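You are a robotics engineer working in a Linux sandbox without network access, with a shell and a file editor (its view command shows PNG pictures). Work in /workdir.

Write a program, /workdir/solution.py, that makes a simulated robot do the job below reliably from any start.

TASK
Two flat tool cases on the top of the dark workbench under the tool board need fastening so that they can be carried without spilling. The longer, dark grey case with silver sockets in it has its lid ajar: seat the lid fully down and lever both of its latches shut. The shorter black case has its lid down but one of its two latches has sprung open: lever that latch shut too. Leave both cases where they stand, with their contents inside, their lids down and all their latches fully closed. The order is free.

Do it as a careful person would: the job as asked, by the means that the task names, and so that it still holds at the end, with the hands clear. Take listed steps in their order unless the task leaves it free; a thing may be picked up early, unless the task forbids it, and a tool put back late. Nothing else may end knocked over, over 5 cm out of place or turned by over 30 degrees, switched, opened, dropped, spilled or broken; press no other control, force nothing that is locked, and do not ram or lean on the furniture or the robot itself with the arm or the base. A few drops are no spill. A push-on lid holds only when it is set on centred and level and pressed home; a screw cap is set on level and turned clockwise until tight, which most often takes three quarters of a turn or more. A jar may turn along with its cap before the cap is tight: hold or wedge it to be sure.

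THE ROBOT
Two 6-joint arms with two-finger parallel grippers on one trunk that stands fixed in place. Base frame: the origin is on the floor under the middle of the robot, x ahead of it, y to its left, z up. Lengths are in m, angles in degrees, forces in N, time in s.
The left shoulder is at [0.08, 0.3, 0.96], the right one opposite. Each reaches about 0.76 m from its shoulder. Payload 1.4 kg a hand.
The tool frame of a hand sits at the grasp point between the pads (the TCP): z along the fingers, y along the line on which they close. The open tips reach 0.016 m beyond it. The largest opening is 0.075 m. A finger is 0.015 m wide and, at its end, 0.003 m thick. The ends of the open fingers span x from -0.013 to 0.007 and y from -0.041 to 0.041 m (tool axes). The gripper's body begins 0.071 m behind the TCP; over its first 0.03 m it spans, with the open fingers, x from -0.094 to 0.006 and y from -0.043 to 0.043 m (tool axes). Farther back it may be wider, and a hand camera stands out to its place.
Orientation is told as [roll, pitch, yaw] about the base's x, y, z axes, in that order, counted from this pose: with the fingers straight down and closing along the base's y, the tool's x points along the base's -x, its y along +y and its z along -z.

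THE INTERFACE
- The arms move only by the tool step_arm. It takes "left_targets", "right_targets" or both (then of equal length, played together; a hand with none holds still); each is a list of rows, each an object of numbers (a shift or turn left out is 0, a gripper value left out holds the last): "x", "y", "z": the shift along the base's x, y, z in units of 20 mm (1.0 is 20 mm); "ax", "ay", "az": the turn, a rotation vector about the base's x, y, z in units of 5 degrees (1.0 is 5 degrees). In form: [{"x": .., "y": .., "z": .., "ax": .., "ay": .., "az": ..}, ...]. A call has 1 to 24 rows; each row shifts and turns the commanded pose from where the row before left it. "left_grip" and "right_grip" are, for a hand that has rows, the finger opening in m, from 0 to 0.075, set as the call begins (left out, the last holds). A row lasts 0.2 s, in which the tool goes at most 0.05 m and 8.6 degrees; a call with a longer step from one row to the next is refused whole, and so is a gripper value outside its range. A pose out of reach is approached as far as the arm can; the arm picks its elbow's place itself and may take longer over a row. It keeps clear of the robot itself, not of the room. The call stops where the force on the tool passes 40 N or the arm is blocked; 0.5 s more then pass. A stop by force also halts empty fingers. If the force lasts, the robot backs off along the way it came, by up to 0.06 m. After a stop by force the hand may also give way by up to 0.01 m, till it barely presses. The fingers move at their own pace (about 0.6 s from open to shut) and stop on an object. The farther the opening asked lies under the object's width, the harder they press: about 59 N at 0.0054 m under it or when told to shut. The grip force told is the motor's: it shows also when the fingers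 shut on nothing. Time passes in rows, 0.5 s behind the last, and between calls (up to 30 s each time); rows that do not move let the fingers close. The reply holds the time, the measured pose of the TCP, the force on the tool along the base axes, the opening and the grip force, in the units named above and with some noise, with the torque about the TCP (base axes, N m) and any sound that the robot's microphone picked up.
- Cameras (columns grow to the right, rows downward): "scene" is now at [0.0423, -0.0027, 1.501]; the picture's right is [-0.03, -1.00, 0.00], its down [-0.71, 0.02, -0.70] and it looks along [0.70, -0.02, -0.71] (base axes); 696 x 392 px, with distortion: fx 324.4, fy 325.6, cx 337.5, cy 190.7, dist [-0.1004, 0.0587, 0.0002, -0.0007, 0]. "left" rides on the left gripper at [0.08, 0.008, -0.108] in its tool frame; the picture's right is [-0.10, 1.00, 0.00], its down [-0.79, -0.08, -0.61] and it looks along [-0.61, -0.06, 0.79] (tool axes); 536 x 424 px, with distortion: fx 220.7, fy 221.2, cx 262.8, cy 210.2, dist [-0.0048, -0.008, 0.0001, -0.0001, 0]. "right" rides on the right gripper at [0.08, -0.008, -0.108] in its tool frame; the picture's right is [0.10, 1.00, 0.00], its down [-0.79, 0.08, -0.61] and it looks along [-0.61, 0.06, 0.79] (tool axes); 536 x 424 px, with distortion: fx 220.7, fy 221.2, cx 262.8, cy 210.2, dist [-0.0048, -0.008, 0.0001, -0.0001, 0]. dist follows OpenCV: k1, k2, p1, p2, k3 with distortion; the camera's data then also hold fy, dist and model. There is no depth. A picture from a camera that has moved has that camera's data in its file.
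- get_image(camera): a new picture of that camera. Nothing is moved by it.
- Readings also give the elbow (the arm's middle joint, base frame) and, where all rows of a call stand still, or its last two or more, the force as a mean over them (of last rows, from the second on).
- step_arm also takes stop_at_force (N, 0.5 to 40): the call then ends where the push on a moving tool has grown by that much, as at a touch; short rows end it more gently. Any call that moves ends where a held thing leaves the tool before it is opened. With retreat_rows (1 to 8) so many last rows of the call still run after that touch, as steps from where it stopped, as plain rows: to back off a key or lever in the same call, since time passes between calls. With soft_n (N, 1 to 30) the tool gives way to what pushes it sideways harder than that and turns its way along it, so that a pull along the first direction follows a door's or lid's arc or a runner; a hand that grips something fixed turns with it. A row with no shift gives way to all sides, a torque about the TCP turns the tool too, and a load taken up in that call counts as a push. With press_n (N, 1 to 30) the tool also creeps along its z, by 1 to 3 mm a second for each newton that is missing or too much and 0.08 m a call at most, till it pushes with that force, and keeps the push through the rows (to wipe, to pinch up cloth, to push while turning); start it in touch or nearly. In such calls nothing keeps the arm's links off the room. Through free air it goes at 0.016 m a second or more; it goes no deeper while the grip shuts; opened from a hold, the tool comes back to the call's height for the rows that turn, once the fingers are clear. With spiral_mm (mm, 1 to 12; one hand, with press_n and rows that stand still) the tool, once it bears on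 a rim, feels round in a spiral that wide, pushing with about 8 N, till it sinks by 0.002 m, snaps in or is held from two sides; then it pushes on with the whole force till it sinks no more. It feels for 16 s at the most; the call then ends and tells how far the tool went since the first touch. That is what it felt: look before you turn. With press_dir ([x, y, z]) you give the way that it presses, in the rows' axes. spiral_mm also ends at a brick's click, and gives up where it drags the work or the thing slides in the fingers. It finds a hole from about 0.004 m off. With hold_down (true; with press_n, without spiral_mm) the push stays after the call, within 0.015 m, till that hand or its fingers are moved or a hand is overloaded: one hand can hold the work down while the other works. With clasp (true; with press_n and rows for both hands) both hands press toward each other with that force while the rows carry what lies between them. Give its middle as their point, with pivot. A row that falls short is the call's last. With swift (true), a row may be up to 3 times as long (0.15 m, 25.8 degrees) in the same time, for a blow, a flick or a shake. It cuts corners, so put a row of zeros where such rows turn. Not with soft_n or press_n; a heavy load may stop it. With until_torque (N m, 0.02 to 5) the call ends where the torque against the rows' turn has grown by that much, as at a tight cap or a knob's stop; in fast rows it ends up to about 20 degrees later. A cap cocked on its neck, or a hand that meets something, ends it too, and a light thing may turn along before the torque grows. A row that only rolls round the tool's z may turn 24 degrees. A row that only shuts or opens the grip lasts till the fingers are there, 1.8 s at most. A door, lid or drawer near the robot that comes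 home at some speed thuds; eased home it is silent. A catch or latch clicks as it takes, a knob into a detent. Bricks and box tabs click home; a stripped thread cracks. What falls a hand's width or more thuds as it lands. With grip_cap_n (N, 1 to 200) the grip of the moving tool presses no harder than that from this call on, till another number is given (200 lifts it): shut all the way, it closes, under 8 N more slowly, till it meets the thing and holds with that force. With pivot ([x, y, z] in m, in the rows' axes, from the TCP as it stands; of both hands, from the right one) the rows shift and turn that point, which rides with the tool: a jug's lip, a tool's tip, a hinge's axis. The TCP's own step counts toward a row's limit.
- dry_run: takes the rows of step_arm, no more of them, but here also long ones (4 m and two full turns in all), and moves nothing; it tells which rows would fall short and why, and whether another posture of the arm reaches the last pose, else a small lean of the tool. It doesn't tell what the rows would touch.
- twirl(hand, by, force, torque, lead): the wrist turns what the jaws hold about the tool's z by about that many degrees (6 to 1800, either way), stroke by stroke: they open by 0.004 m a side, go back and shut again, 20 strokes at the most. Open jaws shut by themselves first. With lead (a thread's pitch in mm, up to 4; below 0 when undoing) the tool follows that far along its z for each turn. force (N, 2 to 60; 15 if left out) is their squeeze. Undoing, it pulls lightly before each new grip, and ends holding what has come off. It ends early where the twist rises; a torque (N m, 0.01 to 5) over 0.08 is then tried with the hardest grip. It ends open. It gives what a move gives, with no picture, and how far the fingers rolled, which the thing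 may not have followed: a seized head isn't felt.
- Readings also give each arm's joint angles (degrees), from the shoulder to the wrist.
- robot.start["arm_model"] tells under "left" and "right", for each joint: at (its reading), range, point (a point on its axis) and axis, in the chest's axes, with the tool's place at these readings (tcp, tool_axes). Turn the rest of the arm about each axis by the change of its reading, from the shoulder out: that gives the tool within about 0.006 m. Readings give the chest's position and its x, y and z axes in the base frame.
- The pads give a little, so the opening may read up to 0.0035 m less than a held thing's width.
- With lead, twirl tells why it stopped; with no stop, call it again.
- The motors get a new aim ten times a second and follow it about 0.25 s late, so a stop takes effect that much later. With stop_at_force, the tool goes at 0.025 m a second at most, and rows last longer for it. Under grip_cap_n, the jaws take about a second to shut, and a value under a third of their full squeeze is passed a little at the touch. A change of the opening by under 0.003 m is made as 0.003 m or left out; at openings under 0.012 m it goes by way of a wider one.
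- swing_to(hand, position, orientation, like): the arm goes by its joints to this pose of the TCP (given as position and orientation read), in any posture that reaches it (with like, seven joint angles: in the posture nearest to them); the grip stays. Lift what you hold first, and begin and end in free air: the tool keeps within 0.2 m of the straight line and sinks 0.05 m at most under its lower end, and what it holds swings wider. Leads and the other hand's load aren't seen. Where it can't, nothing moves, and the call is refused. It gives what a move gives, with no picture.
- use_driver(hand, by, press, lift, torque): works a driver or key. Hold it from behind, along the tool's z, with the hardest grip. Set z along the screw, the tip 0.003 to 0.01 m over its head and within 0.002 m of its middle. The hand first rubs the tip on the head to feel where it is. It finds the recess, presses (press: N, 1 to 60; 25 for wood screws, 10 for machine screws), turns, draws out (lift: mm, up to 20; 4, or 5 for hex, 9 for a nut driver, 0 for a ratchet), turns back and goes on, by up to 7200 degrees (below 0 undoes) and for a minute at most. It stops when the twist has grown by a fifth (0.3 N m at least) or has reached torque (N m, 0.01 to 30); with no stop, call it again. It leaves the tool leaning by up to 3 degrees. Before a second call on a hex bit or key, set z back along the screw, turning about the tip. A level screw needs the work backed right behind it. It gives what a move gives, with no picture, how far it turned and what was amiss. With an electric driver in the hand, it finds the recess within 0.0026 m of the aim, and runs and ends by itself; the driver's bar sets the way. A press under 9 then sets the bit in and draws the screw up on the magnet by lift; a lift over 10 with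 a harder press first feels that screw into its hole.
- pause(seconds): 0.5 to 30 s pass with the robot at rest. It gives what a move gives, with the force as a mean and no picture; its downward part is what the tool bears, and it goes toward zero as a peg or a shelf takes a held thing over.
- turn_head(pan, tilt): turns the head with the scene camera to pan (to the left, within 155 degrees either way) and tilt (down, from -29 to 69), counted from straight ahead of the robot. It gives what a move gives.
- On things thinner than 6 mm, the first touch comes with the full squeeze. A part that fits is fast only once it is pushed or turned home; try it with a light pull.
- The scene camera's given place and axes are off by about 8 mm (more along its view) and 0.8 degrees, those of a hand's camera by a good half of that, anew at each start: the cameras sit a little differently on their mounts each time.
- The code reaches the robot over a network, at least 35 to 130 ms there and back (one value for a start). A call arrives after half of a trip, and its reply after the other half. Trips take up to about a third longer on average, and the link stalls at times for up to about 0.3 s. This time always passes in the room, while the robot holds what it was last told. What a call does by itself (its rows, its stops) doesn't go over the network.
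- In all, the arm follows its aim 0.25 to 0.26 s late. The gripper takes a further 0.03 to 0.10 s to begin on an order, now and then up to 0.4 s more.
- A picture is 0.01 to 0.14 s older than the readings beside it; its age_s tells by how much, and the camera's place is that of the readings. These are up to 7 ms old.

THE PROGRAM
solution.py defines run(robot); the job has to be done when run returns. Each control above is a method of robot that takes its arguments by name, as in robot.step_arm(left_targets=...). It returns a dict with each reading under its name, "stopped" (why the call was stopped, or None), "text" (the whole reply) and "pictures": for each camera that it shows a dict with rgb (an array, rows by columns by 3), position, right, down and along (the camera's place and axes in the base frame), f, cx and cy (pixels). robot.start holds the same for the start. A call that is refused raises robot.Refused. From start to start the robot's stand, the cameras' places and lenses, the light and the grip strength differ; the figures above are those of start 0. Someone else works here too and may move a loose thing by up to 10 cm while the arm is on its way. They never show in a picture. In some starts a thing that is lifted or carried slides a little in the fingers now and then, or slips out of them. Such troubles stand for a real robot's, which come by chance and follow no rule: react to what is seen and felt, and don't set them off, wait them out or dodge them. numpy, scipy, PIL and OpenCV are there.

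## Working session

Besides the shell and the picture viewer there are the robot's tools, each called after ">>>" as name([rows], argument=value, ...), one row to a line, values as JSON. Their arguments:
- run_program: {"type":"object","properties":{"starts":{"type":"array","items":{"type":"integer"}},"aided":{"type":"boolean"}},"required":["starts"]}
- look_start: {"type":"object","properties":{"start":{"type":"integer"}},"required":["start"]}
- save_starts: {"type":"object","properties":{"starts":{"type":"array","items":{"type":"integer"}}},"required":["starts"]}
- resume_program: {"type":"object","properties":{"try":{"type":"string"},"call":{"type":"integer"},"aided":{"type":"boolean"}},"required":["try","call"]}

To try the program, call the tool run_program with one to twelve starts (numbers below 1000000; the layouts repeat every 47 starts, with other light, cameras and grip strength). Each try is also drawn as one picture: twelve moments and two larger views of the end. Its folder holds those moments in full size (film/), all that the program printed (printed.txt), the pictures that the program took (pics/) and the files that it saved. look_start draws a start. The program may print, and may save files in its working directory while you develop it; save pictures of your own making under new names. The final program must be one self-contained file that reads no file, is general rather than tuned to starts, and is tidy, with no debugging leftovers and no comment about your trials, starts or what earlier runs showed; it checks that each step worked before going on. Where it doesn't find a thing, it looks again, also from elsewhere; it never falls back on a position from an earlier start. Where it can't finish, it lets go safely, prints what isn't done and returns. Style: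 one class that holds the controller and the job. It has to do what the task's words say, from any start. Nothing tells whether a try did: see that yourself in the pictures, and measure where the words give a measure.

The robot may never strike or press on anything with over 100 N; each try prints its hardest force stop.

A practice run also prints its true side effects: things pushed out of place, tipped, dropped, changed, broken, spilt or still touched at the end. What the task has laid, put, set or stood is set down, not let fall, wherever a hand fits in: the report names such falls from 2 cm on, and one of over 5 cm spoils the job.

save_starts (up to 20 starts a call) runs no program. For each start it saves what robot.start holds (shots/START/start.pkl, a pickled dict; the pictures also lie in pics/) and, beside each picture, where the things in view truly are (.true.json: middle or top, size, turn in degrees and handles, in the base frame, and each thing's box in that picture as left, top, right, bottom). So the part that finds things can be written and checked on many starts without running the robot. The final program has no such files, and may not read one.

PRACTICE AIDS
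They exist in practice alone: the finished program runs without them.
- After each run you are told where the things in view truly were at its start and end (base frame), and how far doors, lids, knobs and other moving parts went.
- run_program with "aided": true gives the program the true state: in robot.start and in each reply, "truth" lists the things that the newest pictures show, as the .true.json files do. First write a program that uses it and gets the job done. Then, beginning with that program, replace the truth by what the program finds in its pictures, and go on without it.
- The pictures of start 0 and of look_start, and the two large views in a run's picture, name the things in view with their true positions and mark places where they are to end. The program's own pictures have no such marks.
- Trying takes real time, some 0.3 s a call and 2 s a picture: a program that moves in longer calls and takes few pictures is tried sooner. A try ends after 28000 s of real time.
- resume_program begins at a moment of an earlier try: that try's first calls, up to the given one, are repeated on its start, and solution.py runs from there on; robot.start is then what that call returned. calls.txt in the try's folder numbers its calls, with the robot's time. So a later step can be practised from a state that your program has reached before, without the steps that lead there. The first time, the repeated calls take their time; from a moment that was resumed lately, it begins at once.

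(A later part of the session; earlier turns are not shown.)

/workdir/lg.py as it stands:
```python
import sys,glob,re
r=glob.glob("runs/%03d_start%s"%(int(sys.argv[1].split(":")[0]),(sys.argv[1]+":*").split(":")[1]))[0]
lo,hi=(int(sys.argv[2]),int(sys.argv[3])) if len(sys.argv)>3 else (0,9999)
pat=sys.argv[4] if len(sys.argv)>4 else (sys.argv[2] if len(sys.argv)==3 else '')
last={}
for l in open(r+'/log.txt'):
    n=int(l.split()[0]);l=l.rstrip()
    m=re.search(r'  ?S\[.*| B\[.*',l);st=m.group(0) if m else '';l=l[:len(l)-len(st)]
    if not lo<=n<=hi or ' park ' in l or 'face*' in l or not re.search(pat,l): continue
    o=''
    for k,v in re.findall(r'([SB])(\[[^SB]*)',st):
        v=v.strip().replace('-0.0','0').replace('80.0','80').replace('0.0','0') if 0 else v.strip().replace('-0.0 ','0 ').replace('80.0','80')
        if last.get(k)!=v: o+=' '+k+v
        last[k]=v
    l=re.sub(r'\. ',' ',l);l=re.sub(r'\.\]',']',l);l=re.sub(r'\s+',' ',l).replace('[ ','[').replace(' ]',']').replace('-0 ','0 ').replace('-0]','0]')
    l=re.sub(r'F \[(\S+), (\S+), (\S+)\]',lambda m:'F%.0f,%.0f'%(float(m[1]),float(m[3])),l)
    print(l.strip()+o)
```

>>> run_program(starts=[0,1], aided=true)

```text
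start 0: the program ran to its end; ended at 400 s after 296 calls; force stops 1, the hardest at 41 N; side effects: none; picture: runs/033_start0/film.png
truly, at the start (base frame, m): bit case left latch middle [0.564, -0.13, 1.087], turned to 80.0 degrees (shut 0.0, open 80.0); socket set case lid middle [0.646, 0.05, 1.136], turned to 29.7 degrees (shut 0.0, open 105.0); socket set case left latch middle [0.57, 0.146, 1.087], turned to 80.0 degrees (shut 0.0, open 80.0); socket set case right latch middle [0.57, -0.046, 1.087], turned to 80.0 degrees (shut 0.0, open 80.0); bit case right latch middle [0.576, -0.27, 1.105], turned to 0.0 degrees (shut 0.0, open 80.0); bit case middle [0.622, -0.2, 1.091], turned -90.0 degrees; quarter-inch socket middle [0.614, 0.155, 1.092], turned -90.0 degrees; bit case lid middle [0.623, -0.2, 1.116], turned to -0.0 degrees (shut 0.0, open 105.0); quarter-inch socket middle [0.614, 0.125, 1.092], turned -90.0 degrees; quarter-inch socket middle [0.614, 0.095, 1.092], turned -90.0 degrees; quarter-inch socket middle [0.614, 0.065, 1.092], turned -90.0 degrees; glove tub middle [0.7, 0.207, 0.665], turned -90.0 degrees; socket set case middle [0.632, 0.05, 1.089], turned -90.0 degrees; quarter-inch socket middle [0.614, 0.035, 1.092], turned -90.0 degrees; patch kit case right latch middle [0.718, 0.415, 1.1], turned to 0.0 degrees (shut 0.0, open 80.0); pannier bag middle [0.78, 0.387, 0.764], turned -90.0 degrees
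truly, at the end (base frame, m): bit case left latch middle [0.584, -0.126, 1.102], turned to 20.3 degrees (shut 0.0, open 80.0); socket set case lid middle [0.653, 0.055, 1.115], turned to -0.0 degrees (shut 0.0, open 105.0); socket set case left latch middle [0.592, 0.147, 1.106], turned to 0.0 degrees (shut 0.0, open 80.0); socket set case right latch middle [0.607, -0.045, 1.105], turned to 8.5 degrees (shut 0.0, open 80.0); bit case right latch middle [0.587, -0.267, 1.105], turned to 0.0 degrees (shut 0.0, open 80.0); bit case middle [0.634, -0.197, 1.091], turned -91.0 degrees; bit case lid middle [0.635, -0.197, 1.117], turned to -0.0 degrees (shut 0.0, open 105.0); patch kit case right latch middle [0.718, 0.415, 1.1], turned to 0.0 degrees (shut 0.0, open 80.0); patch kit case left latch middle [0.708, 0.489, 1.1], turned to 0.0 degrees (shut 0.0, open 80.0); socket set case middle [0.65, 0.055, 1.089], turned -85.0 degrees; saddle bag middle [0.68, 0.579, 1.095], turned -80.0 degrees; bench mat middle [0.76, -0.443, 1.076], turned -89.0 degrees; patch kit case middle [0.752, 0.457, 1.087], turned -82.0 degrees; patch kit case lid middle [0.754, 0.458, 1.107], turned to -0.0 degrees (shut 0.0, open 105.0)
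truly, parts that move: bit case left latch turns from 0 (shut) to 80 (open) degrees: 80 at the start, 13.2 to 80 on the way, 20.3 at the end; socket set case lid turns from 0 (shut) to 105 (open) degrees: 29.7 at the start, -0 to 29.7 on the way, -0 at the end; socket set case left latch turns from 0 (shut) to 80 (open) degrees: 80 at the start, 0 to 80 on the way, 0 at the end; socket set case right latch turns from 0 (shut) to 80 (open) degrees: 80 at the start, 8.5 to 80 on the way, 8.5 at the end; bit case right latch turns from 0 (shut) to 80 (open) degrees: 0 at the start, 0 to 0 on the way, 0 at the end; bit case lid turns from 0 (shut) to 105 (open) degrees: -0 at the start, -0 to -0 on the way, -0 at the end; patch kit case right latch turns from 0 (shut) to 80 (open) degrees: 0 at the start, 0 to 0 on the way, 0 at the end; patch kit case left latch turns from 0 (shut) to 80 (open) degrees: 0 at the start, 0 to 0 on the way, 0 at the end
socket case: the left arm was stopped: stopped in row 2 (left hand): the arm was blocked; the commanded pose is now the measured one
socket case: the fingers did not take the latch
socket case: the left arm was stopped: stopped in row 2 (left hand): the arm was blocked; the commanded pose is now the measured one
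socket case: the right hand does not see it clearly
Not done: the socket case is not seen to be fastened (left latch, right latch).
bit case: the right arm was stopped: stopped in row 6 (right hand): the force on the tool passed its limit at 41 N (the readings are from after the stop); the commanded pose is now the measured one
bit case: the right arm was stopped: stopped in row 2 (right hand): the arm was blocked (hand on something outside); the commanded pose is now the measured one
Not done: the bit case is not seen to be fastened (left latch).

start 1: the program ran to its end; ended at 343 s after 223 calls; force stops 0; side effects: none; picture: runs/033_start1/film.png
truly, at the start (base frame, m): bit case left latch middle [0.614, -0.08, 1.087], turned to 80.0 degrees (shut 0.0, open 80.0); socket set case lid middle [0.696, 0.1, 1.136], turned to 29.7 degrees (shut 0.0, open 105.0); socket set case left latch middle [0.62, 0.196, 1.087], turned to 80.0 degrees (shut 0.0, open 80.0); socket set case right latch middle [0.62, 0.004, 1.087], turned to 80.0 degrees (shut 0.0, open 80.0); bit case right latch middle [0.626, -0.22, 1.105], turned to 0.0 degrees (shut 0.0, open 80.0); quarter-inch socket middle [0.664, 0.205, 1.092], turned -90.0 degrees; quarter-inch socket middle [0.664, 0.175, 1.092], turned -90.0 degrees; quarter-inch socket middle [0.664, 0.145, 1.092], turned -90.0 degrees; bit case middle [0.672, -0.15, 1.091], turned -90.0 degrees; quarter-inch socket middle [0.664, 0.115, 1.092], turned -90.0 degrees; bit case lid middle [0.673, -0.15, 1.116], turned to -0.0 degrees (shut 0.0, open 105.0); quarter-inch socket middle [0.664, 0.085, 1.092], turned -90.0 degrees; socket set case middle [0.682, 0.1, 1.089], turned -90.0 degrees; quarter-inch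 socket middle [0.664, 0.055, 1.092], turned -90.0 degrees; glove tub middle [0.75, 0.257, 0.665], turned -90.0 degrees
truly, at the end (base frame, m): bit case left latch middle [0.63, -0.075, 1.104], turned to 10.3 degrees (shut 0.0, open 80.0); socket set case lid middle [0.69, 0.1, 1.115], turned to -0.0 degrees (shut 0.0, open 105.0); socket set case left latch middle [0.634, 0.197, 1.104], turned to 15.3 degrees (shut 0.0, open 80.0); socket set case right latch middle [0.634, 0.004, 1.104], turned to 14.6 degrees (shut 0.0, open 80.0); bit case right latch middle [0.626, -0.216, 1.105], turned to 0.0 degrees (shut 0.0, open 80.0); bit case middle [0.675, -0.148, 1.091], turned -93.0 degrees; bit case lid middle [0.676, -0.148, 1.116], turned to -0.0 degrees (shut 0.0, open 105.0); socket set case middle [0.687, 0.1, 1.089], turned -90.0 degrees; patch kit case right latch middle [0.768, 0.465, 1.1], turned to 0.0 degrees (shut 0.0, open 80.0); patch kit case left latch middle [0.758, 0.539, 1.1], turned to 0.0 degrees (shut 0.0, open 80.0); bench mat middle [0.81, -0.393, 1.076], turned -89.0 degrees
truly, parts that move: bit case left latch turns from 0 (shut) to 80 (open) degrees: 80 at the start, 10.3 to 80 on the way, 10.3 at the end; socket set case lid turns from 0 (shut) to 105 (open) degrees: 29.7 at the start, -0 to 29.7 on the way, -0 at the end; socket set case left latch turns from 0 (shut) to 80 (open) degrees: 80 at the start, 12.7 to 80 on the way, 15.3 at the end; socket set case right latch turns from 0 (shut) to 80 (open) degrees: 80 at the start, 14.6 to 80 on the way, 14.6 at the end; bit case right latch turns from 0 (shut) to 80 (open) degrees: 0 at the start, 0 to 0 on the way, 0 at the end; bit case lid turns from 0 (shut) to 105 (open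) degrees: -0 at the start, -0 to -0 on the way, -0 at the end; patch kit case right latch turns from 0 (shut) to 80 (open) degrees: 0 at the start, 0 to 0 on the way, 0 at the end; patch kit case left latch turns from 0 (shut) to 80 (open) degrees: 0 at the start, 0 to 0 on the way, 0 at the end
socket case: the left arm was stopped: stopped in row 2 (left hand): the arm was blocked; the commanded pose is now the measured one
socket case: the fingers did not take the latch
socket case: the left arm was stopped: stopped in row 2 (left hand): the arm was blocked; the commanded pose is now the measured one
socket case: the right hand does not see it clearly
Not done: the socket case is not seen to be fastened (left latch, right latch).
bit case: the right arm was stopped: stopped in row 2 (right hand): the arm was blocked; the commanded pose is now the measured one
bit case: the fingers did not take the latch
Not done: the bit case is not seen to be fastened (left latch).
```

```bash
cd /workdir && python lg.py 33:0 40 300 | cut -c1-190
```

```text
40 set_height l [-8.1 0.5 23.8] p2 e [-3 -1 0] [0 0 0] F-5,-1 T-0.03 w26.9 S[0 13.5 80]7 3 t0 B[0 80 0.0]0 0 t2
41 come_before* l [-7.5 -0.8 0.3] p3 e [-2 -1 9] [-1 -1 0] F-1,4 T0.12 w59.8
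42 come_before* l [-7 -0.8 -7.8] p3 e [-1 -1 8] [-1 0 0] F-0,4 T0.14 w59.8
43 LOOK come_before match 0.64 moved [2.4 1.1 -1.1 0.3 -0.1 -0.4] angles [0.3 15.3 80] tip [-10 -2.1 -7.1]
44 slide_in* l [-7.8 -0.3 -10.7] p2 e [-3 -1 5] [0 0 0] F-3,1 T0.06 w59.8
45 set_height l [-7.7 -0.2 -8.4] p2 e [-3 -1 5] [0 0 0] F-3,1 T0.05 w56.0
46 slide_in* l [-4.7 0.1 -10.3] p2 e [-4 -1 3] [0 0 0] F-5,-1 T0.04 w56.0
47 set_height l [-4.1 0.5 -7.9] p2 e [-3 0 4] [0 0 0] F-2,1 T0.04 w52.8
48 slide_in* l [-0.7 -0.1 -9.6] p2 e [-4 -1 3] [0 0 0] F-6,-1 T0.07 w52.8
49 slide_in* l [2.6 1.1 -7.6] p3 e [-3 0 4] [0 0 0] F-7,-2 T-0.06 w52.8
50 LOOK straddle match 0.64 moved [0.3 1 -0.3 0.1 0 0] angles [0.3 15.3 80] tip [2.3 0.2 -7.4]
51 pinch l [0.8 1.5 -3.3] p22 e [-5 2 20] [-1 -2 0] F-2,2 T0.15 w52.8 S[0 13.5 80]8 3 t1
52 pinch l [-0.5 0.6 -4.1] p21 e [-3 1 10] [-1 -1 0] F-1,1 T0.13 w31.7 S[0 22.0 80]12 4 t1
53 lever l [-0.5 -0.1 -5.4] p21 e [-5 0 26] [-2 -5 -1] F-0,2 T0.05 w31.7 S[0 21.7 80]12 4 t1
54 lever l [-0.1 1.1 -6.1] p20 e [-7 1 40] [-4 -8 -1] F0,2 T-0.04 w31.7 S[0 21.1 80]12 4 t0
55 lever l [-0.1 0.1 -7.2] p20 e [-8 0 53] [-5 -10 -1] F-3,5 T0.00 w31.7 S[0 20.7 80]12 4 t0
56 lever l [0.1 -0.4 -8.1] p19 e [-8 -1 66] [-6 -12 -2] F-3,4 T-0.03 w31.4 S[0 20.1 80]12 4 t0
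57 lever l [0.6 0.1 -9.8] p19 e [-8 -2 78] [-7 -14 -2] F-2,6 T-0.01 w31.4 S[0 20.0 80]12 5 t0
58 lever l [1.1 0.2 -10.7] p18 e [-7 -3 92] [-9 -16 -2] F-2,8 T0.08 w31.4 S[0 19.6 80]12 5 t0
59 lever l [0 -1.3 -11.1] p16 e [-3 -5 92] [-9 -16 -2] F6,9 T-0.33 w31.7 S[0 17.8 80]12 5 t0
60 lever l [-1.5 -1.1 -10.4] p14 e [0 -6 92] [-9 -16 -2] F6,9 T-0.33 w31.7 S[0 15.7 80]11 3 t0
61 lever l [-2.6 -0.8 -10.1] p12 e [2 -8 92] [-9 -16 -2] F5,8 T-0.19 w31.7 S[0 13.8 80]9 2 t0
62 lever l [-4.2 0.1 -9.9] p10 e [3 -8 92] [-9 -16 -2] F5,8 T-0.31 w31.7 S[0 12.0 80]8 0 t0
63 lever l [-4.7 1.1 -9.6] p8 e [4 -8 92] [-9 -16 -2] F3,7 T-0.30 w31.7 S[0 10.1 80]7 -1 t0
64 lever l [-4.8 1 -9.1] p6 e [5 -8 92] [-9 -16 -2] F2,6 T-0.30 w31.4 S[0 8.1 80]6 -1 t0
65 lever l [-4.8 -0.1 -2] p6 e [5 -8 99] [-9 -18 -2] F-1,0 T-0.29 w31.4 stopped in row 2 (left hand): the arm was blocked; the commanded pose is now the measured one S[0 7.0 80]7 -2 t0
66 attempt l [-4.9 0.1 -2.1] p6 e [0 0 0] [0 0 0] F-0,-0 T-0.25 w31.4
67 let_go l [-3.7 0 -8.9] p7 e [-1 1 7] [0 -1 0] F-1,1 T-0.04 w59.5 S[0 12.1 80]7 -2 t0
68 let_go* l [-29.8 1.3 -20.5] p5 e [4 1 -5] [1 0 0] F4,-1 T-0.10 w59.5
71 SCENE socket case match 0.51 0.50 [586.3 66.9 1075.3] -2.1
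73 LOOK face match 0.69 moved [2.2 -13.3 11 1.7 -1.6 -1.4] angles [0.1 7.8 80]
74 shut_latch r [-109.4 -2.7 -5] p2 e [0 -3 4] [0 -1 -1] F2,1 T0.06 w60.2
75 look_at_latch* r [-57.5 1.7 -9] p2 e [-2 -1 2] [0 -1 -1] F-4,-1 T-0.09 w60.2
76 LOOK look_at_latch match 0.68 moved [-4.1 -5.2 -0.4 0.4 0.9 0.7] angles [0.1 7.8 80] tip [-54.8 7.9 -9.3]
77 raise_latch* r [-36.9 0.7 -12] p1 e [-1 0 -2] [0 0 -1] F-4,-2 T-0.10 w74.9
78 raise_latch* r [-36.3 1.4 -11.2] p1 e [1 2 -4] [0 0 -1] F4,-0 T0.09 w74.9
79 raise_latch* r [-36.3 1.2 -10.2] p1 e [2 3 -6] [0 0 -1] F2,-1 T0.01 w74.9
80 raise_latch* r [-24 -4.1 -1.5] p1 e [-2 -2 0] [0 0 0] F-6,-2 T-0.06 w74.9 S[0 12.1 77.6]7 -1 t0
81 raise_latch* r [-20.6 -0.9 -8.9] p1 e [-2 -2 -2] [0 0 0] F-4,-0 T0.11 w74.9
82 set_height r [-20.2 -0.5 16.1] p1 e [-2 -1 -2] [0 0 0] F-4,0 T0.09 w24.6 S[0 12.1 42.6]7 -1 t0
83 raise_latch* r [-15.1 0.2 0.1] p1 e [-3 -2 1] [0 0 -1] F-4,0 T0.03 w74.9
84 raise_latch* r [-14.5 0.2 -1.2] p1 e [-3 -1 2] [0 0 -1] F-2,0 T0.01 w74.9
85 set_height r [-13.6 0.6 20.6] p1 e [-2 -1 2] [0 0 -1] F-3,-1 T0.03 w30.4 S[0 12.1 28.2]7 1 t0
86 raise_latch* r [-11.2 -1.6 -2.5] p1 e [-3 -2 0] [0 0 -1] F-4,-2 T0.01 w74.9
87 set_height r [-10.1 -0.8 22.6] p1 e [-2 -2 0] [0 0 -1] F-4,-1 T0.00 w24.6 S[0 12.1 22.0]7 2 t0
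88 raise_latch* r [-8 0.5 -0.5] p1 e [-3 -1 -1] [0 0 -1] F-4,-1 T-0.01 w74.6
89 set_height r [-8.1 0.3 23.7] p1 e [-2 -1 -1] [0 0 -1] F-4,-0 T-0.05 w25.3 S[0 12.1 18.1]8 2 t0
90 come_before* r [-6.9 1.8 0] p2 e [-1 -1 7] [1 -1 -1] F0,2 T0.09 w60.2 S[0 12.1 18.0]8 2 t0
91 come_before* r [-7.2 1 -9.3] p1 e [-1 0 5] [0 -1 -1] F-2,2 T0.11 w60.2
92 LOOK come_before match 0.54 moved [4.9 -0.4 -0.5 -0.3 -0.3 0.4] angles [0.1 7.8 19.3] tip [-12.8 1.3 -9.1]
93 raise_latch* r [-24.8 0.9 -12.2] p1 e [3 1 -6] [0 0 -1] F3,-2 T-0.06 w74.9
94 raise_latch* r [-28.5 -1.2 -2.1] p1 e [2 0 -5] [0 0 -1] F-0,-1 T0.01 w74.9
95 raise_latch* r [-15.2 -1.1 5.5] p2 e [-3 -2 1] [0 -1 -1] F-6,-1 T-0.06 w74.9
96 raise_latch* r [-11.8 0.6 0.4] p1 e [-3 -1 1] [0 0 -1] F-4,-0 T-0.01 w74.9
97 raise_latch* r [-11 0.2 -0.1] p1 e [-4 0 2] [0 0 -1] F-4,-1 T-0.05 w74.9
98 set_height r [-10.7 0.4 21.6] p1 e [-3 0 1] [0 0 -1] F-4,-1 T0.02 w28.8 S[0 12.1 15.7]8 3 t0
99 raise_latch* r [-7.2 -0.6 -1.4] p1 e [-3 -1 -1] [0 0 0] F-3,-0 T0.03 w74.9 S[0 12.1 15.6]8 3 t0
100 set_height r [-6.8 -0.3 23.6] p1 e [-3 0 -1] [0 0 -1] F-5,-0 T0.06 w24.6 S[0 12.1 11.1]8 6 t0
101 come_before* r [-5.9 0.7 0.6] p2 e [-2 -1 8] [1 -1 -1] F0,2 T0.05 w59.5
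102 come_before* r [-6 0.3 -7.9] p2 e [-2 -1 6] [0 -1 -1] F1,4 T0.06 w59.5
103 LOOK come_before match 0.51 moved [0.2 -0.8 -0.1 -0.2 0.4 0.8] angles [0.1 7.8 12.9] tip [-7.5 1.2 -8.2]
104 slide_in* r [-5.3 0.4 -11.3] p2 e [-4 -1 4] [0 -1 -1] F-6,-0 T0.03 w59.5
105 set_height r [-5.2 0 -9] p2 e [-3 -1 3] [0 -1 -1] F-4,0 T-0.04 w53.8
106 slide_in* r [-0.7 -1 -9.5] p2 e [-3 -2 2] [0 -1 -1] F-6,0 T-0.08 w53.8
107 slide_in* r [1.8 -0.2 -8] p2 e [-3 -2 3] [0 -1 -1] F-6,-2 T-0.07 w53.8
108 LOOK straddle match 0.52 moved [1.4 -0.4 -0.1 -0.1 -0.3 0.4] angles [0.1 7.8 12.9] tip [-0.2 0.2 -8]
109 pinch r [-0.5 -0.2 -6.4] p20 e [-4 -3 17] [2 -3 -1] F-4,4 T0.06 w53.4
110 pinch r [-7.6 0 7.9] p19 e [-2 -1 7] [1 -2 -1] F-1,1 T-0.07 w0.0 S[0 12.1 57.4]13 29 t0
111 attempt r [-9 0.1 8.2] p19 e [-1 0 0] [0 0 0] F-2,3 T0.05 w0.0
112 let_go r [-2.6 0.2 -6.5] p21 e [-6 -1 13] [1 -2 0] F-1,-0 T-0.09 w60.2
113 let_go* r [-23.7 3.6 -27.1] p19 e [3 2 -7] [0 0 0] F3,-1 T-0.04 w60.5
116 SCENE socket case match 0.53 0.53 [602.2 66.1 1076.2] 5.9
118 LOOK face match 0.73 moved [4.8 -19.9 14.7 -2.9 -4.2 -1.2] angles [0.1 12.3 54.4]
121 SCENE socket case match 0.59 0.61 [604 66.6 1074.4] 5.3
123 LOOK face match 0.68 moved [-0.5 -19 23.1 -2.9 -2 -0.1] angles [-0.1 13.9 80]
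124 shut_latch l [-107 3.1 -10.5] p2 e [3 3 -2] [0 1 0] F1,4 T0.09 w59.5
125 look_at_latch* l [-59 -0.3 -9.6] p3 e [0 2 -4] [0 1 0] F-6,-2 T-0.07 w59.5
126 LOOK look_at_latch match 0.71 moved [-3.6 4.3 -5.8 -0.3 1 -1.1] angles [-0.1 16.4 80] tip [-57.3 -6.4 -4.8]
127 come_before* l [-12.7 -0.3 -1.3] p2 e [-1 2 -4] [1 1 0] F-3,-1 T-0.05 w59.5
128 come_before* l [-11.4 -0.7 -5.1] p2 e [0 1 -1] [1 1 1] F-0,2 T0.06 w59.5
129 LOOK come_before match 0.63 moved [0.7 1.4 -0.4 0.2 0.5 -0.1] angles [-0.1 13.3 80] tip [-12.2 -2 -5.3]
130 set_height l [-12.2 -2.2 -8.9] p2 e [0 1 -2] [0 1 1] F-2,1 T-0.04 w65.6
131 slide_in* l [-9.8 -1.2 -10.6] p2 e [-1 0 -4] [0 1 1] F-4,-1 T-0.06 w65.6
132 set_height l [-9 -0.9 -8.9] p2 e [0 1 -4] [0 1 0] F-3,-0 T-0.05 w61.4
133 slide_in* l [-5.4 0.8 -8.7] p2 e [-1 2 -4] [0 1 0] F-5,-0 T-0.06 w61.4
134 slide_in* l [-1.5 -0.4 -8.3] p2 e [-1 1 -4] [0 1 0] F-5,-2 T-0.06 w61.4
135 slide_in* l [2 -0.3 -8.5] p2 e [-1 1 -4] [0 1 0] F-6,-1 T-0.06 w61.4
136 LOOK straddle match 0.66 moved [0.5 0 -0.3 -0.1 -0.5 0] angles [-0.1 13.3 80] tip [1.6 -0.2 -8]
137 pinch l [-1 1 -2.3] p23 e [-6 4 24] [-2 -3 0] F-4,5 T0.07 w61.4 S[0 12.1 57.4]11 29 t3
138 pinch l [-4.1 1.1 -3.3] p21 e [-2 2 10] [0 -1 1] F-3,3 T0.04 w31.4 S[0 20.8 57.4]13 25 t1
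139 lever l [-3.9 1.9 -4.5] p21 e [-5 1 26] [-2 -5 -1] F-5,3 T-0.09 w31.4 S[0 20.7 57.4]13 25 t1
140 lever l [-3.6 1.5 -5.1] p21 e [-7 1 39] [-4 -8 -1] F-5,4 T-0.05 w31.4 S[0 20.5 57.4]13 25 t1
141 lever l [-3.2 1.5 -6.1] p20 e [-7 0 52] [-5 -10 -2] F-4,6 T-0.02 w31.4 S[0 20.1 57.4]13 25 t1
142 lever l [-3.1 1.2 -8] p20 e [-8 -1 64] [-6 -12 -2] F-5,7 T-0.09 w31.4 S[0 19.7 57.4]13 26 t1
143 lever l [-2.9 1.3 -8.9] p19 e [-8 -2 77] [-8 -14 -2] F-3,7 T-0.13 w31.4 S[0 19.1 57.4]13 27 t1
144 lever l [-2.8 1 -9.9] p19 e [-7 -4 90] [-9 -17 -3] F-6,10 T-0.07 w31.4 S[0 18.9 57.4]13 28 t1
145 lever l [-2.4 0.6 -10.2] p16 e [-2 -4 90] [-9 -16 -2] F3,10 T-0.09 w31.4 S[0 15.4 57.4]14 28 t0
146 lever l [-3.8 -0.4 -10.8] p14 e [2 -6 89] [-9 -16 -2] F5,10 T-0.33 w31.4 S[0 13.4 57.4]13 26 t0
147 lever l [-5.2 1.1 -10.2] p12 e [5 -5 89] [-9 -16 -3] F3,10 T-0.31 w31.4 S[0 11.4 57.4]11 24 t0
148 lever l [-6.8 -1 -10.3] p10 e [7 -8 89] [-9 -16 -3] F6,9 T-0.36 w31.4 S[0 9.5 57.4]10 23 t0
149 lever l [-7.5 1 -9.9] p8 e [8 -7 89] [-9 -16 -2] F6,8 T-0.52 w31.4 S[0 7.6 57.4]9 21 t0
150 lever l [-8.6 0.7 -9.2] p7 e [8 -8 89] [-9 -16 -2] F2,8 T-0.75 w31.4 S[0 5.9 57.4]8 20 t0
151 lever l [-8 1.5 -9] p5 e [10 -8 88] [-9 -16 -2] F2,8 T-0.65 w31.4 S[0 4.0 57.4]8 20 t0
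152 lever l [-7.8 0.2 -2.8] p4 e [10 -9 94] [-10 -18 -2] F-1,1 T0.10 w31.4 stopped in row 2 (left hand): the arm was blocked; the commanded pose is now the measured one S[0 2.3 57.4]8 19 t0
153 attempt l [-7.9 0.2 -2.8] p4 e [0 0 0] [0 0 0] F-1,0 T0.04 w31.4
154 let_go l [-7.5 0.1 -9] p6 e [-1 1 8] [-1 -2 0] F-1,1 T-0.02 w60.2 heard: click S[0 0.0 57.4]8 19 t0
155 let_go* l [-32.8 0.4 -24.9] p3 e [5 0 -8] [0 1 0] F4,0 T-0.07 w60.5
158 SCENE socket case match 0.50 0.48 [597.4 67.2 1075.1] 4.2
160 LOOK face match 0.63 moved [2.2 -13 12 1.3 0.5 -1.2] angles [0.3 5.7 80]
161 shut_latch r [-67.1 -2.9 0.6] p0 e [43 -1 9] [1 0 0] F-1,2 T0.08 w60.2
162 look_at_latch* r [-58.4 -2.8 -16.8] p-1 e [40 -3 0] [0 1 0] F-5,-2 T0.06 w60.2
163 LOOK look_at_latch match 0.61 moved [-0.8 -4.8 -0.4 0.3 -1.5 0] angles [0.3 5.7 80] tip [-57.4 2.1 -14.6]
164 raise_latch* r [-36.6 1.3 -4.2] p2 e [41 -2 4] [0 0 0] F-6,-1 T0.04 w74.9
165 raise_latch* r [-36.3 0.6 -4] p2 e [42 -2 7] [0 0 0] F-2,1 T0.05 w74.9
166 raise_latch* r [-36.4 0.7 -4.5] p2 e [43 -2 9] [0 -1 0] F2,1 T-0.05 w74.9
167 raise_latch* r [-36.7 0.7 -6.8] p1 e [44 -1 10] [0 0 0] F1,1 T0.01 w74.9
168 raise_latch* r [-23.8 -2.5 -11.9] p1 e [41 -3 6] [0 0 0] F-10,-2 T0.03 w74.9
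169 raise_latch* r [-23.2 -1.9 -11.5] p0 e [39 -4 3] [-1 1 0] F-6,1 T0.29 w74.9
170 raise_latch* r [-23 -1.9 -11.6] p0 e [37 -5 1] [-2 2 -1] F-10,-1 T0.31 w74.9
171 raise_latch* r [-22.8 -1.9 -11.3] p0 e [36 -6 -2] [-2 2 -2] F-10,-1 T0.26 w74.9
172 set_height r [-17.3 1.8 15.4] p1 e [40 -3 -2] [-1 1 0] F-4,-1 T0.10 w20.8 S[0 0.0 34.8]8 21 t0
173 raise_latch* r [-12.4 2.9 0.8] p2 e [41 -1 1] [0 0 0] F-5,-3 T-0.10 w74.9 S[0 0.0 34.4]8 21 t0
174 set_height r [-12.6 1.9 19.8] p2 e [41 -2 0] [-1 1 0] F-3,-2 T-0.02 w34.9 S[0 0.0 22.7]8 22 t0
175 raise_latch* r [-10.1 0.9 4.7] p2 e [41 -1 6] [0 0 0] F-5,-1 T-0.02 w74.9
176 set_height r [-9.9 0.7 21.4] p2 e [42 -1 4] [0 0 0] F-4,-1 T0.01 w38.1 S[0 0.0 17.3]9 23 t0
177 set_height r [-10 0.7 22.9] p2 e [42 -1 4] [0 0 0] F-2,-0 T0.00 w34.9 S[0 0.0 16.7]9 23 t0
178 raise_latch* r [-7.7 -0.7 2.7] p2 e [41 -2 6] [0 0 0] F-4,-1 T-0.02 w74.9
179 set_height r [-7.8 -0.6 22.2] p1 e [41 -2 5] [0 0 0] F-4,-1 T-0.08 w32.0 S[0 0.0 14.3]9 24 t0
180 set_height r [-7.7 -0.7 24.1] p1 e [41 -2 5] [0 0 0] F-4,-1 T0.00 w28.2 S[0 0.0 13.6]9 24 t0
181 come_before* r [-6.4 0.6 -1] p2 e [43 -1 12] [0 0 0] F3,2 T0.10 w60.2 S[0 0.0 13.5]9 24 t0
182 come_before* r [-6.9 -0.3 -7.7] p2 e [42 -2 12] [0 0 0] F-0,2 T0.06 w60.2
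183 LOOK come_before FAILED
184 attempt r [27.8 1.5 1.9] p1 e [34 4 10] [-1 0 0] F-8,2 T0.46 w59.8 S[0 0.0 12.2]14 46 t2
185 let_go r [27.8 1.4 2.1] p1 e [34 4 11] [-1 0 0] F-10,0 T0.32 w59.8 S[0 0.0 12.0]14 46 t2
186 let_go* r [10.5 1 -2.2] p2 e [47 3 6] [0 0 1] F8,2 T0.12 w59.8 S[0 0.0 8.6]10 31 t0
189 SCENE socket case match 0.48 0.47 [600 67.1 1076.5] 4.7
191 LOOK face match 0.79 moved [3 -22.4 14.7 -2.8 -2.9 1] angles [0.3 -2.1 5.1] S[0 0.0 8.5]9 27 t0
194 SCENE bit case match 0.57 0.58 [572.7 -180.6 1081.5] -1.7
196 LOOK face match 0.67 moved [11 -19.8 3.2 1.3 -4.8 0.9] angles [0.1 80 3]
199 SCENE bit case match 0.60 0.57 [572.6 -181.3 1080.7] -0.5
201 LOOK face match 0.66 moved [9.7 -16.4 1.8 1.9 -3.7 0.7] angles [0.4 80 -1.7]
202 shut_latch r [-65.1 -1.2 -3.5] p5 e [44 -1 9] [0 0 0] F-0,2 T0.11 w60.2
203 look_at_latch* r [-58.4 -2.5 -16.2] p4 e [42 -3 0] [-1 0 0] F-5,-2 T0.07 w60.2
204 LOOK look_at_latch match 0.64 moved [-3.3 -3.4 1.5 -0.2 -0.3 -0.4] angles [0.4 80 -1.7] tip [-55.8 0.5 -17.6]
205 raise_latch* r [-37.2 1.7 -4.1] p5 e [42 -2 3] [0 0 0] F-4,-2 T-0.08 w74.9
206 raise_latch* r [-36.6 0.9 -5.7] p5 e [43 -2 5] [0 -1 0] F-1,-1 T-0.06 w74.9
207 raise_latch* r [-21.3 -0.7 -8.4] p5 e [41 -2 4] [0 -1 0] F-4,-0 T-0.04 w74.9
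208 raise_latch* r [-20.1 -0.2 -7.8] p5 e [42 -3 5] [1 -1 0] F-4,-0 T-0.07 w74.9
209 set_height r [-19.7 -0.2 9.8] p3 e [43 -2 -1] [0 1 0] F-3,-0 T0.08 w27.2 B[0 46.1 0.0]-1 -1 t2
210 set_height r [-19.7 0.1 15.6] p3 e [43 -2 -1] [0 1 0] F-2,-0 T0.13 w15.4 B[0 36.6 0.0]0 -1 t2
211 raise_latch* r [-14.1 0.1 0] p5 e [42 -2 1] [0 0 0] F-6,1 T0.14 w74.9
212 set_height r [-14.5 0.8 19] p5 e [42 -1 0] [0 0 0] F-3,0 T0.04 w33.0 B[0 22.6 0.0]0 -1 t2
213 set_height r [-14.3 0.6 20.8] p5 e [42 -1 -1] [0 0 0] F-4,-0 T-0.02 w29.1 B[0 22.1 0.0]0 -1 t2
214 raise_latch* r [-10.3 -0.5 3.8] p6 e [42 -2 4] [0 0 0] F-6,-1 T-0.12 w74.9
215 set_height r [-9.9 -0.7 20] p5 e [43 -2 1] [0 0 0] F-3,0 T0.02 w37.1 B[0 16.5 0.0]2 -1 t2
216 set_height r [-9.9 -0.8 22.2] p5 e [43 -2 1] [0 0 0] F-3,-2 T-0.04 w31.0 B[0 15.8 0.0]2 -1 t2
217 raise_latch* r [-7.5 0.2 5.3] p5 e [42 -2 6] [0 0 0] F-3,0 T-0.03 w74.9
218 set_height r [-7.7 0 21.7] p5 e [42 -2 4] [0 0 0] F-4,-1 T0.00 w38.1 B[0 14.0 0.0]3 -2 t2
219 set_height r [-7.7 0 24.2] p5 e [42 -2 4] [0 0 0] F-3,0 T0.01 w33.0 B[0 13.3 0.0]4 -2 t2
220 come_before* r [-7.3 0.9 -3.2] p5 e [43 -2 9] [0 0 0] F-0,3 T0.08 w60.2 B[0 13.2 0.0]4 -2 t2
221 come_before* r [-7.3 0.1 -7.9] p5 e [44 -2 9] [0 0 0] F-3,2 T0.13 w60.2
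222 LOOK come_before match 0.62 moved [2.8 1.8 -0.7 -0.5 -0.9 -1.6] angles [0.4 8.6 -1.7] tip [-11.8 -2.1 -5.9]
223 set_height r [-12 -1.9 -8.7] p6 e [44 -2 9] [0 -1 0] F-0,1 T0.06 w65.0
224 slide_in* r [-10.8 -1.3 -14.3] p5 e [42 -2 3] [0 0 0] F-7,1 T-0.01 w65.0
225 set_height r [-10.7 -1.6 -8.2] p5 e [42 -2 3] [0 0 0] F-3,-1 T0.00 w53.1
226 slide_in* r [-6.3 -0.4 -4.2] p5 e [41 -2 7] [0 -1 0] F-4,-0 T-0.09 w53.1
227 set_height r [-6.7 0.6 -8.4] p5 e [41 -1 7] [0 -1 0] F-0,-0 T0.01 w62.1
228 slide_in* r [-4 -1.3 -12.2] p5 e [40 -2 3] [0 0 0] F-7,-1 T0.03 w62.1
229 set_height r [-3 -1.2 -9.6] p5 e [41 -2 3] [0 0 0] F-3,0 T-0.02 w55.0
230 slide_in* r [1.7 -1.2 -5.6] p5 e [42 -3 6] [0 0 0] F-4,-0 T-0.05 w55.0
231 set_height r [1.1 -0.4 -8.2] p5 e [41 -2 6] [0 0 0] F-0,0 T-0.02 w61.1
232 LOOK straddle match 0.59 moved [-0.4 1.3 0 0 0.1 -0.1] angles [0.4 8.6 -1.7] tip [1.5 -1.7 -8.2]
233 pinch r [2.4 -1.7 -5.8] p20 e [41 -3 22] [2 -2 0] F-2,3 T0.15 w60.8 B[0 13.2 0.0]7 -2 t3
234 pinch r [-1.2 -3.2 -2.9] p19 e [42 -3 11] [0 -1 -1] F-2,1 T0.15 w31.4 B[0 17.4 0.0]8 2 t3
235 lever r [16.2 -1.4 1.2] p21 e [11 0 33] [2 -7 0] F-1,-1 T-0.01 w31.4 stopped in row 6 (right hand): the force on the tool passed its limit at 41 N (the readings are from after the stop);
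236 attempt r [16.2 -1.3 1.1] p21 e [0 0 0] [0 0 0] F-3,-1 T-0.09 w31.4
237 let_go r [16.9 -1.1 2.5] p23 e [-6 -1 14] [1 -3 0] F-6,-1 T0.27 w60.2 B[0 22.1 0.0]24 19 t4
238 let_go* r [-2.9 -2.4 -7.1] p21 e [4 -2 3] [1 -1 0] F5,-2 T-0.08 w60.5 B[0 22.1 0.0]12 15 t3
241 SCENE bit case match 0.54 0.53 [585.5 -178.8 1081.7] -0.2
243 LOOK face match 0.64 moved [10.6 -19.1 3.4 1.6 -1.7 1.5] angles [0.5 29.1 8.6]
246 SCENE bit case match 0.61 0.55 [587.4 -180.2 1079.8] 1.1
248 LOOK face match 0.67 moved [9.9 -16.7 2.5 1.8 -3.7 0.6] angles [0.8 21.4 0.8]
249 shut_latch r [-108.1 2.2 -8.8] p5 e [2 2 1] [0 0 1] F0,4 T0.12 w60.2
250 look_at_latch* r [-57.2 -3.6 -9.8] p5 e [0 -1 -2] [0 1 0] F-8,-1 T-0.06 w60.2
251 LOOK look_at_latch match 0.60 moved [-2.1 -4.3 1.8 -0.3 -0.4 0.7] angles [0.8 4.5 0.8] tip [-54.3 1.3 -11.2]
252 come_before* r [-11.8 -0.4 0.2] p6 e [0 -2 0] [0 0 0] F-5,-1 T-0.06 w60.2
253 come_before* r [-10.6 0.6 -5] p6 e [2 -1 4] [0 1 0] F2,2 T0.08 w60.2
254 LOOK come_before match 0.56 moved [-2 2.1 -0.7 0.1 0.4 -1.3] angles [0.8 23.8 0.8] tip [-10.2 -1.8 -4.6]
255 raise_latch* r [-29.9 0.6 -11.9] p5 e [5 -1 -5] [0 1 0] F5,-1 T-0.06 w74.9
256 raise_latch* r [-32.9 -0.5 -5.1] p5 e [4 -1 -5] [0 1 1] F2,-1 T-0.09 w74.9
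257 raise_latch* r [-17.1 1.4 2.5] p6 e [0 0 0] [0 0 1] F-4,-0 T-0.06 w74.9
258 raise_latch* r [-14.9 -0.2 -3.3] p5 e [0 -1 -2] [0 1 0] F-3,0 T0.03 w74.9
259 set_height r [-14.3 -0.6 19.2] p5 e [1 -1 -3] [0 1 0] F-3,-0 T-0.05 w26.9 B[0 21.8 0.0]12 15 t3
260 set_height r [-14.3 -0.5 20.4] p5 e [1 -1 -3] [0 1 0] F-3,0 T-0.03 w23.7 B[0 21.2 0.0]12 15 t3
261 raise_latch* r [-10.4 0.5 -0.6] p5 e [1 0 -3] [0 1 0] F-4,0 T0.03 w74.9
262 set_height r [-10.4 0.6 22.2] p5 e [1 0 -4] [0 1 0] F-4,-0 T-0.10 w28.5 B[0 19.6 0.0]14 15 t1
263 raise_latch* r [-7.1 -0.8 1] p6 e [1 -1 -3] [0 1 0] F-4,-1 T-0.03 w74.9 B[0 16.5 0.0]14 14 t3
264 set_height r [-7 -0.5 21.7] p5 e [1 -1 -5] [0 1 0] F-3,-0 T0.06 w29.1 B[0 13.9 0.0]17 12 t3
265 set_height r [-7 -0.3 24.2] p5 e [1 0 -5] [0 1 0] F-3,1 T0.06 w24.0 B[0 13.7 0.0]18 11 t3
266 come_before* r [-5.5 -0.2 -0.9] p6 e [3 -1 3] [0 0 0] F-1,3 T0.08 w60.2
267 come_before* r [-6.4 -0.6 -7.6] p6 e [3 -1 3] [0 0 0] F2,3 T0.11 w60.2
268 LOOK come_before match 0.60 moved [2.8 2.4 -0.2 -0.3 -1.1 -3.6] angles [0.8 9.5 0.8] tip [-13.2 -3.9 -6]
269 set_height r [-13.2 -3 -7.2] p6 e [3 -1 4] [0 0 0] F-1,2 T0.15 w65.0
270 slide_in* r [-11.8 -2.4 -7.2] p7 e [0 -2 4] [0 0 0] F-7,0 T0.20 w65.0
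271 slide_in* r [-7.7 -1.1 -6.3] p7 e [0 -2 6] [0 0 0] F-7,0 T0.02 w65.0
272 set_height r [-7.6 -1.1 -4.9] p8 e [-1 -2 9] [1 -1 0] F1,1 T-0.02 w69.1
273 set_height r [-7.6 -0.8 -5.6] p8 e [-1 -2 11] [1 -1 0] F-0,0 T-0.02 w74.9
274 slide_in* r [-4.1 0 -5.4] p8 e [-2 -1 13] [1 -2 0] F-6,-0 T0.03 w74.9
275 slide_in* r [-0.3 1.2 -4.8] p8 e [-3 0 15] [1 -2 0] F-6,2 T0.07 w74.9
276 slide_in* r [1.5 1 -5] p8 e [-4 0 16] [1 -2 1] F-8,2 T0.33 w74.9
277 LOOK straddle match 0.53 moved [1.2 -0.2 -1.5 0.2 0.6 -0.1] angles [0.8 9.5 0.8] tip [0.2 1.2 -3.5]
278 pinch r [-1.9 0.8 3] p23 e [-8 -1 36] [2 -5 1] F-5,5 T0.37 w74.6 B[0 13.7 0.0]18 11 t1
279 pinch r [-4 0.1 0.8] p19 e [-1 0 15] [0 -2 0] F-1,3 T0.07 w31.4 B[0 19.4 0.0]20 12 t1
280 lever r [-3.7 0.2 0.2] p19 e [-5 -1 27] [2 -5 0] F-4,2 T0.16 w31.4 B[0 19.6 0.0]20 12 t1
281 lever r [-3.7 -0.2 -0.5] p19 e [-7 -1 40] [2 -7 1] F-6,2 T0.04 w31.4 B[0 19.7 0.0]21 12 t1
282 lever r [-3.2 0 -0.9] p19 e [-8 -1 54] [3 -10 1] F-4,2 T0.11 w31.4 B[0 19.6 0.0]21 12 t0
283 lever r [-3.2 0.4 -1.9] p18 e [-8 0 67] [4 -12 1] F-6,4 T-0.04 w31.4 B[0 19.4 0.0]21 12 t0
284 lever r [-2.9 0 -3.5] p18 e [-8 0 80] [5 -14 1] F-2,5 T-0.02 w31.4 B[0 19.3 0.0]21 13 t0
285 lever r [-2.4 0 -4.7] p18 e [-7 0 93] [6 -16 1] F-8,7 T-0.06 w31.4 B[0 19.0 0.0]21 13 t1
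286 lever r [-4 0.5 6.1] p18 e [-5 1 103] [6 -18 1] F-0,0 T-0.21 w31.4 stopped in row 2 (right hand): the arm was blocked (hand on something outside); the commanded pose is now the measured 
287 attempt r [-4 0.5 5.3] p18 e [0 0 -1] [0 0 0] F0,0 T-0.18 w31.4 B[0 21.0 0.0]20 12 t2
288 let_go r [-2.2 0.4 1.9] p19 e [-3 -1 9] [1 -2 0] F-5,-0 T0.17 w60.2 B[0 20.3 0.0]20 12 t1
289 let_go* r [-24.9 -0.8 -10.2] p17 e [5 0 -4] [0 1 0] F5,-2 T-0.11 w60.5 B[0 20.3 0.0]13 11 t3
292 SCENE bit case match 0.63 0.59 [585.8 -179 1079.1] -0.6
294 LOOK face match 0.64 moved [10.2 -16.5 5.7 1.3 -3.5 -1.3] angles [0.5 13.8 8.5]
```

```bash
cd /workdir && awk '$1>=155 && $1<=162 || $1>=186 && $1<=203' runs/033_start0/log.txt | cut -c1-330; cat e1.py; cat runs/032_start0/log.txt | cut -c1-170 | head -70
```

```text
155 let_go*      l [-32.8   0.4 -24.9] p3 e [ 5. -0. -8.] [0. 1. 0.] F [3.5, -1.7, 0.1] T-0.07 w60.5  S[-0.0 0.0 57.4]8 19 t0 B[-0.0 80.0 0.0]0 0 t2
156 park         l [ 445.4  145.4 1096.1] p2 e [ 4. -1. -7.] [0. 2. 0.] F [3.3, -1.3, -1.5] T-0.03 w60.5  S[-0.0 0.0 57.4]8 19 t0 B[-0.0 80.0 0.0]0 0 t2
157 park         l [ 379.6  329.8 1042.6] p-30 e [-0. -0. -7.] [ 0.  0. -1.] F [-4.1, -2.9, -5.1] T-0.09 w74.9  S[-0.0 0.0 57.4]8 19 t0 B[-0.0 80.0 0.0]0 0 t2
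158 SCENE socket case match 0.50 0.48 [ 597.4   67.2 1075.1] 4.2
159 face*        r [ 477.5  -39.3 1136.4] p-6 e [42. -3.  1.] [-0.  0.  0.] F [-5.2, -5.1, -3.2] T0.02 w74.9  S[-0.0 0.0 57.4]8 19 t0 B[-0.0 80.0 0.0]0 0 t2
160 LOOK face match 0.63 moved [  2.2 -13.   12.    1.3   0.5  -1.2] angles [ 0.3  5.7 80. ]  S[-0.0 0.0 57.4]8 19 t0 B[-0.0 80.0 0.0]0 0 t2
161 shut_latch   r [-67.1  -2.9   0.6] p0 e [43. -1.  9.] [ 1. -0. -0.] F [-1.1, -0.1, 1.5] T0.08 w60.2  S[-0.0 0.0 57.4]8 19 t0 B[-0.0 80.0 0.0]0 0 t2
162 look_at_latch* r [-58.4  -2.8 -16.8] p-1 e [40. -3. -0.] [-0.  1. -0.] F [-5.0, -4.2, -1.5] T0.06 w60.2  S[-0.0 0.0 57.4]8 19 t0 B[-0.0 80.0 0.0]0 0 t2
186 let_go*      r [10.5  1.  -2.2] p2 e [47.  3.  6.] [-0. -0.  1.] F [7.5, 5.4, 1.8] T0.12 w59.8  S[-0.0 0.0 8.6]10 31 t0 B[-0.0 80.0 0.0]0 0 t2
187 park         r [ 542.   -47.5 1124.2] p1 e [48.  0. -1.] [-1.  1.  0.] F [5.7, 4.3, 0.1] T0.02 w60.2  S[-0.0 0.0 8.5]9 27 t0 B[-0.0 80.0 0.0]0 0 t2
188 park         r [ 426.2 -332.4 1051.6] p-30 e [46. -2.  2.] [-0.  0.  0.] F [1.3, 0.1, -0.8] T-0.02 w74.9  S[-0.0 0.0 8.5]9 27 t0 B[-0.0 80.0 0.0]0 0 t2
189 SCENE socket case match 0.48 0.47 [ 600.    67.1 1076.5] 4.7
190 face*        l [ 473.5   60.  1142.6] p-6 e [-2.  4. -5.] [-0.  1. -1.] F [-4.0, 5.8, -3.4] T0.01 w74.9  S[-0.0 0.0 8.5]9 27 t0 B[-0.0 80.0 0.0]0 0 t2
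191 LOOK face match 0.79 moved [  3.  -22.4  14.7  -2.8  -2.9   1. ] angles [ 0.3 -2.1  5.1]  S[-0.0 0.0 8.5]9 27 t0 B[-0.0 80.0 0.0]0 0 t2
192 park         l [ 383.3   58.1 1137.7] p-6 e [ 3. -2. -5.] [ 0.  0. -1.] F [4.1, -5.5, 3.4] T0.00 w74.9  S[-0.0 0.0 8.5]9 27 t0 B[-0.0 80.0 0.0]0 0 t2
193 park         l [ 380.5  328.5 1045. ] p-29 e [ 1. -2. -5.] [-0. -1. -1.] F [-2.0, -1.7, -1.9] T-0.06 w74.9  S[-0.0 0.0 8.5]9 27 t0 B[-0.0 80.0 0.0]0 0 t2
194 SCENE bit case match 0.57 0.58 [ 572.7 -180.6 1081.5] -1.7
195 face*        r [ 443.4 -178.6 1143.7] p-6 e [42. -5. -1.] [-0.  1.  1.] F [-5.4, -2.7, -4.7] T-0.02 w74.9  S[-0.0 0.0 8.5]9 27 t0 B[-0.0 80.0 0.0]0 0 t2
196 LOOK face match 0.67 moved [ 11.  -19.8   3.2   1.3  -4.8   0.9] angles [ 0.1 80.   3. ]  S[-0.0 0.0 8.5]9 27 t0 B[-0.0 80.0 0.0]0 0 t2
197 park         r [ 426.7 -180.2 1152.5] p-5 e [47. -2.  9.] [ 0. -1.  0.] F [3.3, 1.1, 2.8] T-0.10 w74.9  S[-0.0 0.0 8.5]9 27 t0 B[-0.0 80.0 0.0]0 0 t2
198 park         r [ 424.3 -331.2 1053.1] p-29 e [44. -1.  3.] [ 0. -1. -0.] F [-3.7, 2.4, -2.7] T-0.07 w74.9  S[-0.0 0.0 8.5]9 27 t0 B[-0.0 80.0 0.0]0 0 t2
199 SCENE bit case match 0.60 0.57 [ 572.6 -181.3 1080.7] -0.5
200 face*        r [ 446.3 -112.6 1143.3] p-6 e [42. -4.  1.] [-0.  0.  0.] F [-3.9, -4.9, -4.8] T-0.02 w74.9  S[-0.0 0.0 8.5]9 27 t0 B[-0.0 80.0 0.0]0 0 t2
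201 LOOK face match 0.66 moved [  9.7 -16.4   1.8   1.9  -3.7   0.7] angles [ 0.4 80.  -1.7]  S[-0.0 0.0 8.5]9 27 t0 B[-0.0 80.0 0.0]0 0 t2
202 shut_latch   r [-65.1  -1.2  -3.5] p5 e [44. -1.  9.] [-0. -0. -0.] F [-0.2, 1.4, 2.2] T0.11 w60.2  S[-0.0 0.0 8.5]9 27 t0 B[-0.0 80.0 0.0]0 0 t2
203 look_at_latch* r [-58.4  -2.5 -16.2] p4 e [42. -3. -0.] [-1.  0. -0.] F [-5.0, -0.8, -2.1] T0.07 w60.2  S[-0.0 0.0 8.5]9 27 t0 B[-0.0 80.0 0.0]0 0 t2


def run(robot):
    c = CaseFastener(robot); h = 'right'; c.park(h)
    top = frame(pointing(14, 0, 90), (0.60, -0.40, 1.11))
    c.move(h, stepped(top, np.r_[-.1, 0, 0, 0, 0, 0]), grip=0.0); c.steer(h, top)
    def st(): return 'lag %.0f rot %.1f Fz %.1f z %.0f' % ((c.pose(h)[2, 3] - c.aim[h][2, 3]) * 1000, np.degrees(np.linalg.norm(difference(c.aim[h], c.pose(h))[3:])), c.now[h + '_contact_force'][2], c.pose(h)[2, 3] * 1000)
    def touch():
        c.move(h, top); c.shift(h, -Z * 0.05)
    for name, per_call, stride, wait in (('10/call', .01, .0051, 0), ('25/call', .025, .0126, 0), ('one 4mm', .092, .00401, 0), ('one 8mm', .16, .00801, 0), ('one 20mm', .16, .0201, 0)):
        touch(); out = [st()]
        try:
            for i in range(int(round(.16 / per_call))):
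                c.shift(h, -Z * per_call, stride, wait=wait); out.append(st())
        except Setback as s: out.append(str(s)[26:70])
        print(name, out[0], '...', out[-3:])
    touch()
    for i in range(3):
        r = c.call('step_arm', right_targets=[{'x': 0.0}] * 20, press_n=12, press_dir=[0, 0, -1])
        print('press', c.now[h + '_contact_force'], c.now[h + '_orientation'], r['stopped'], [l for l in r['text'].split('\n') if not l.startswith(('left', 'right', 'time', 'chest', 'head'))])
    c.aim[h] = c.pose(h); c.shift(h, Z * .1); c.park(h)cat: runs/032_start0/log.txt: No such file or directory
```

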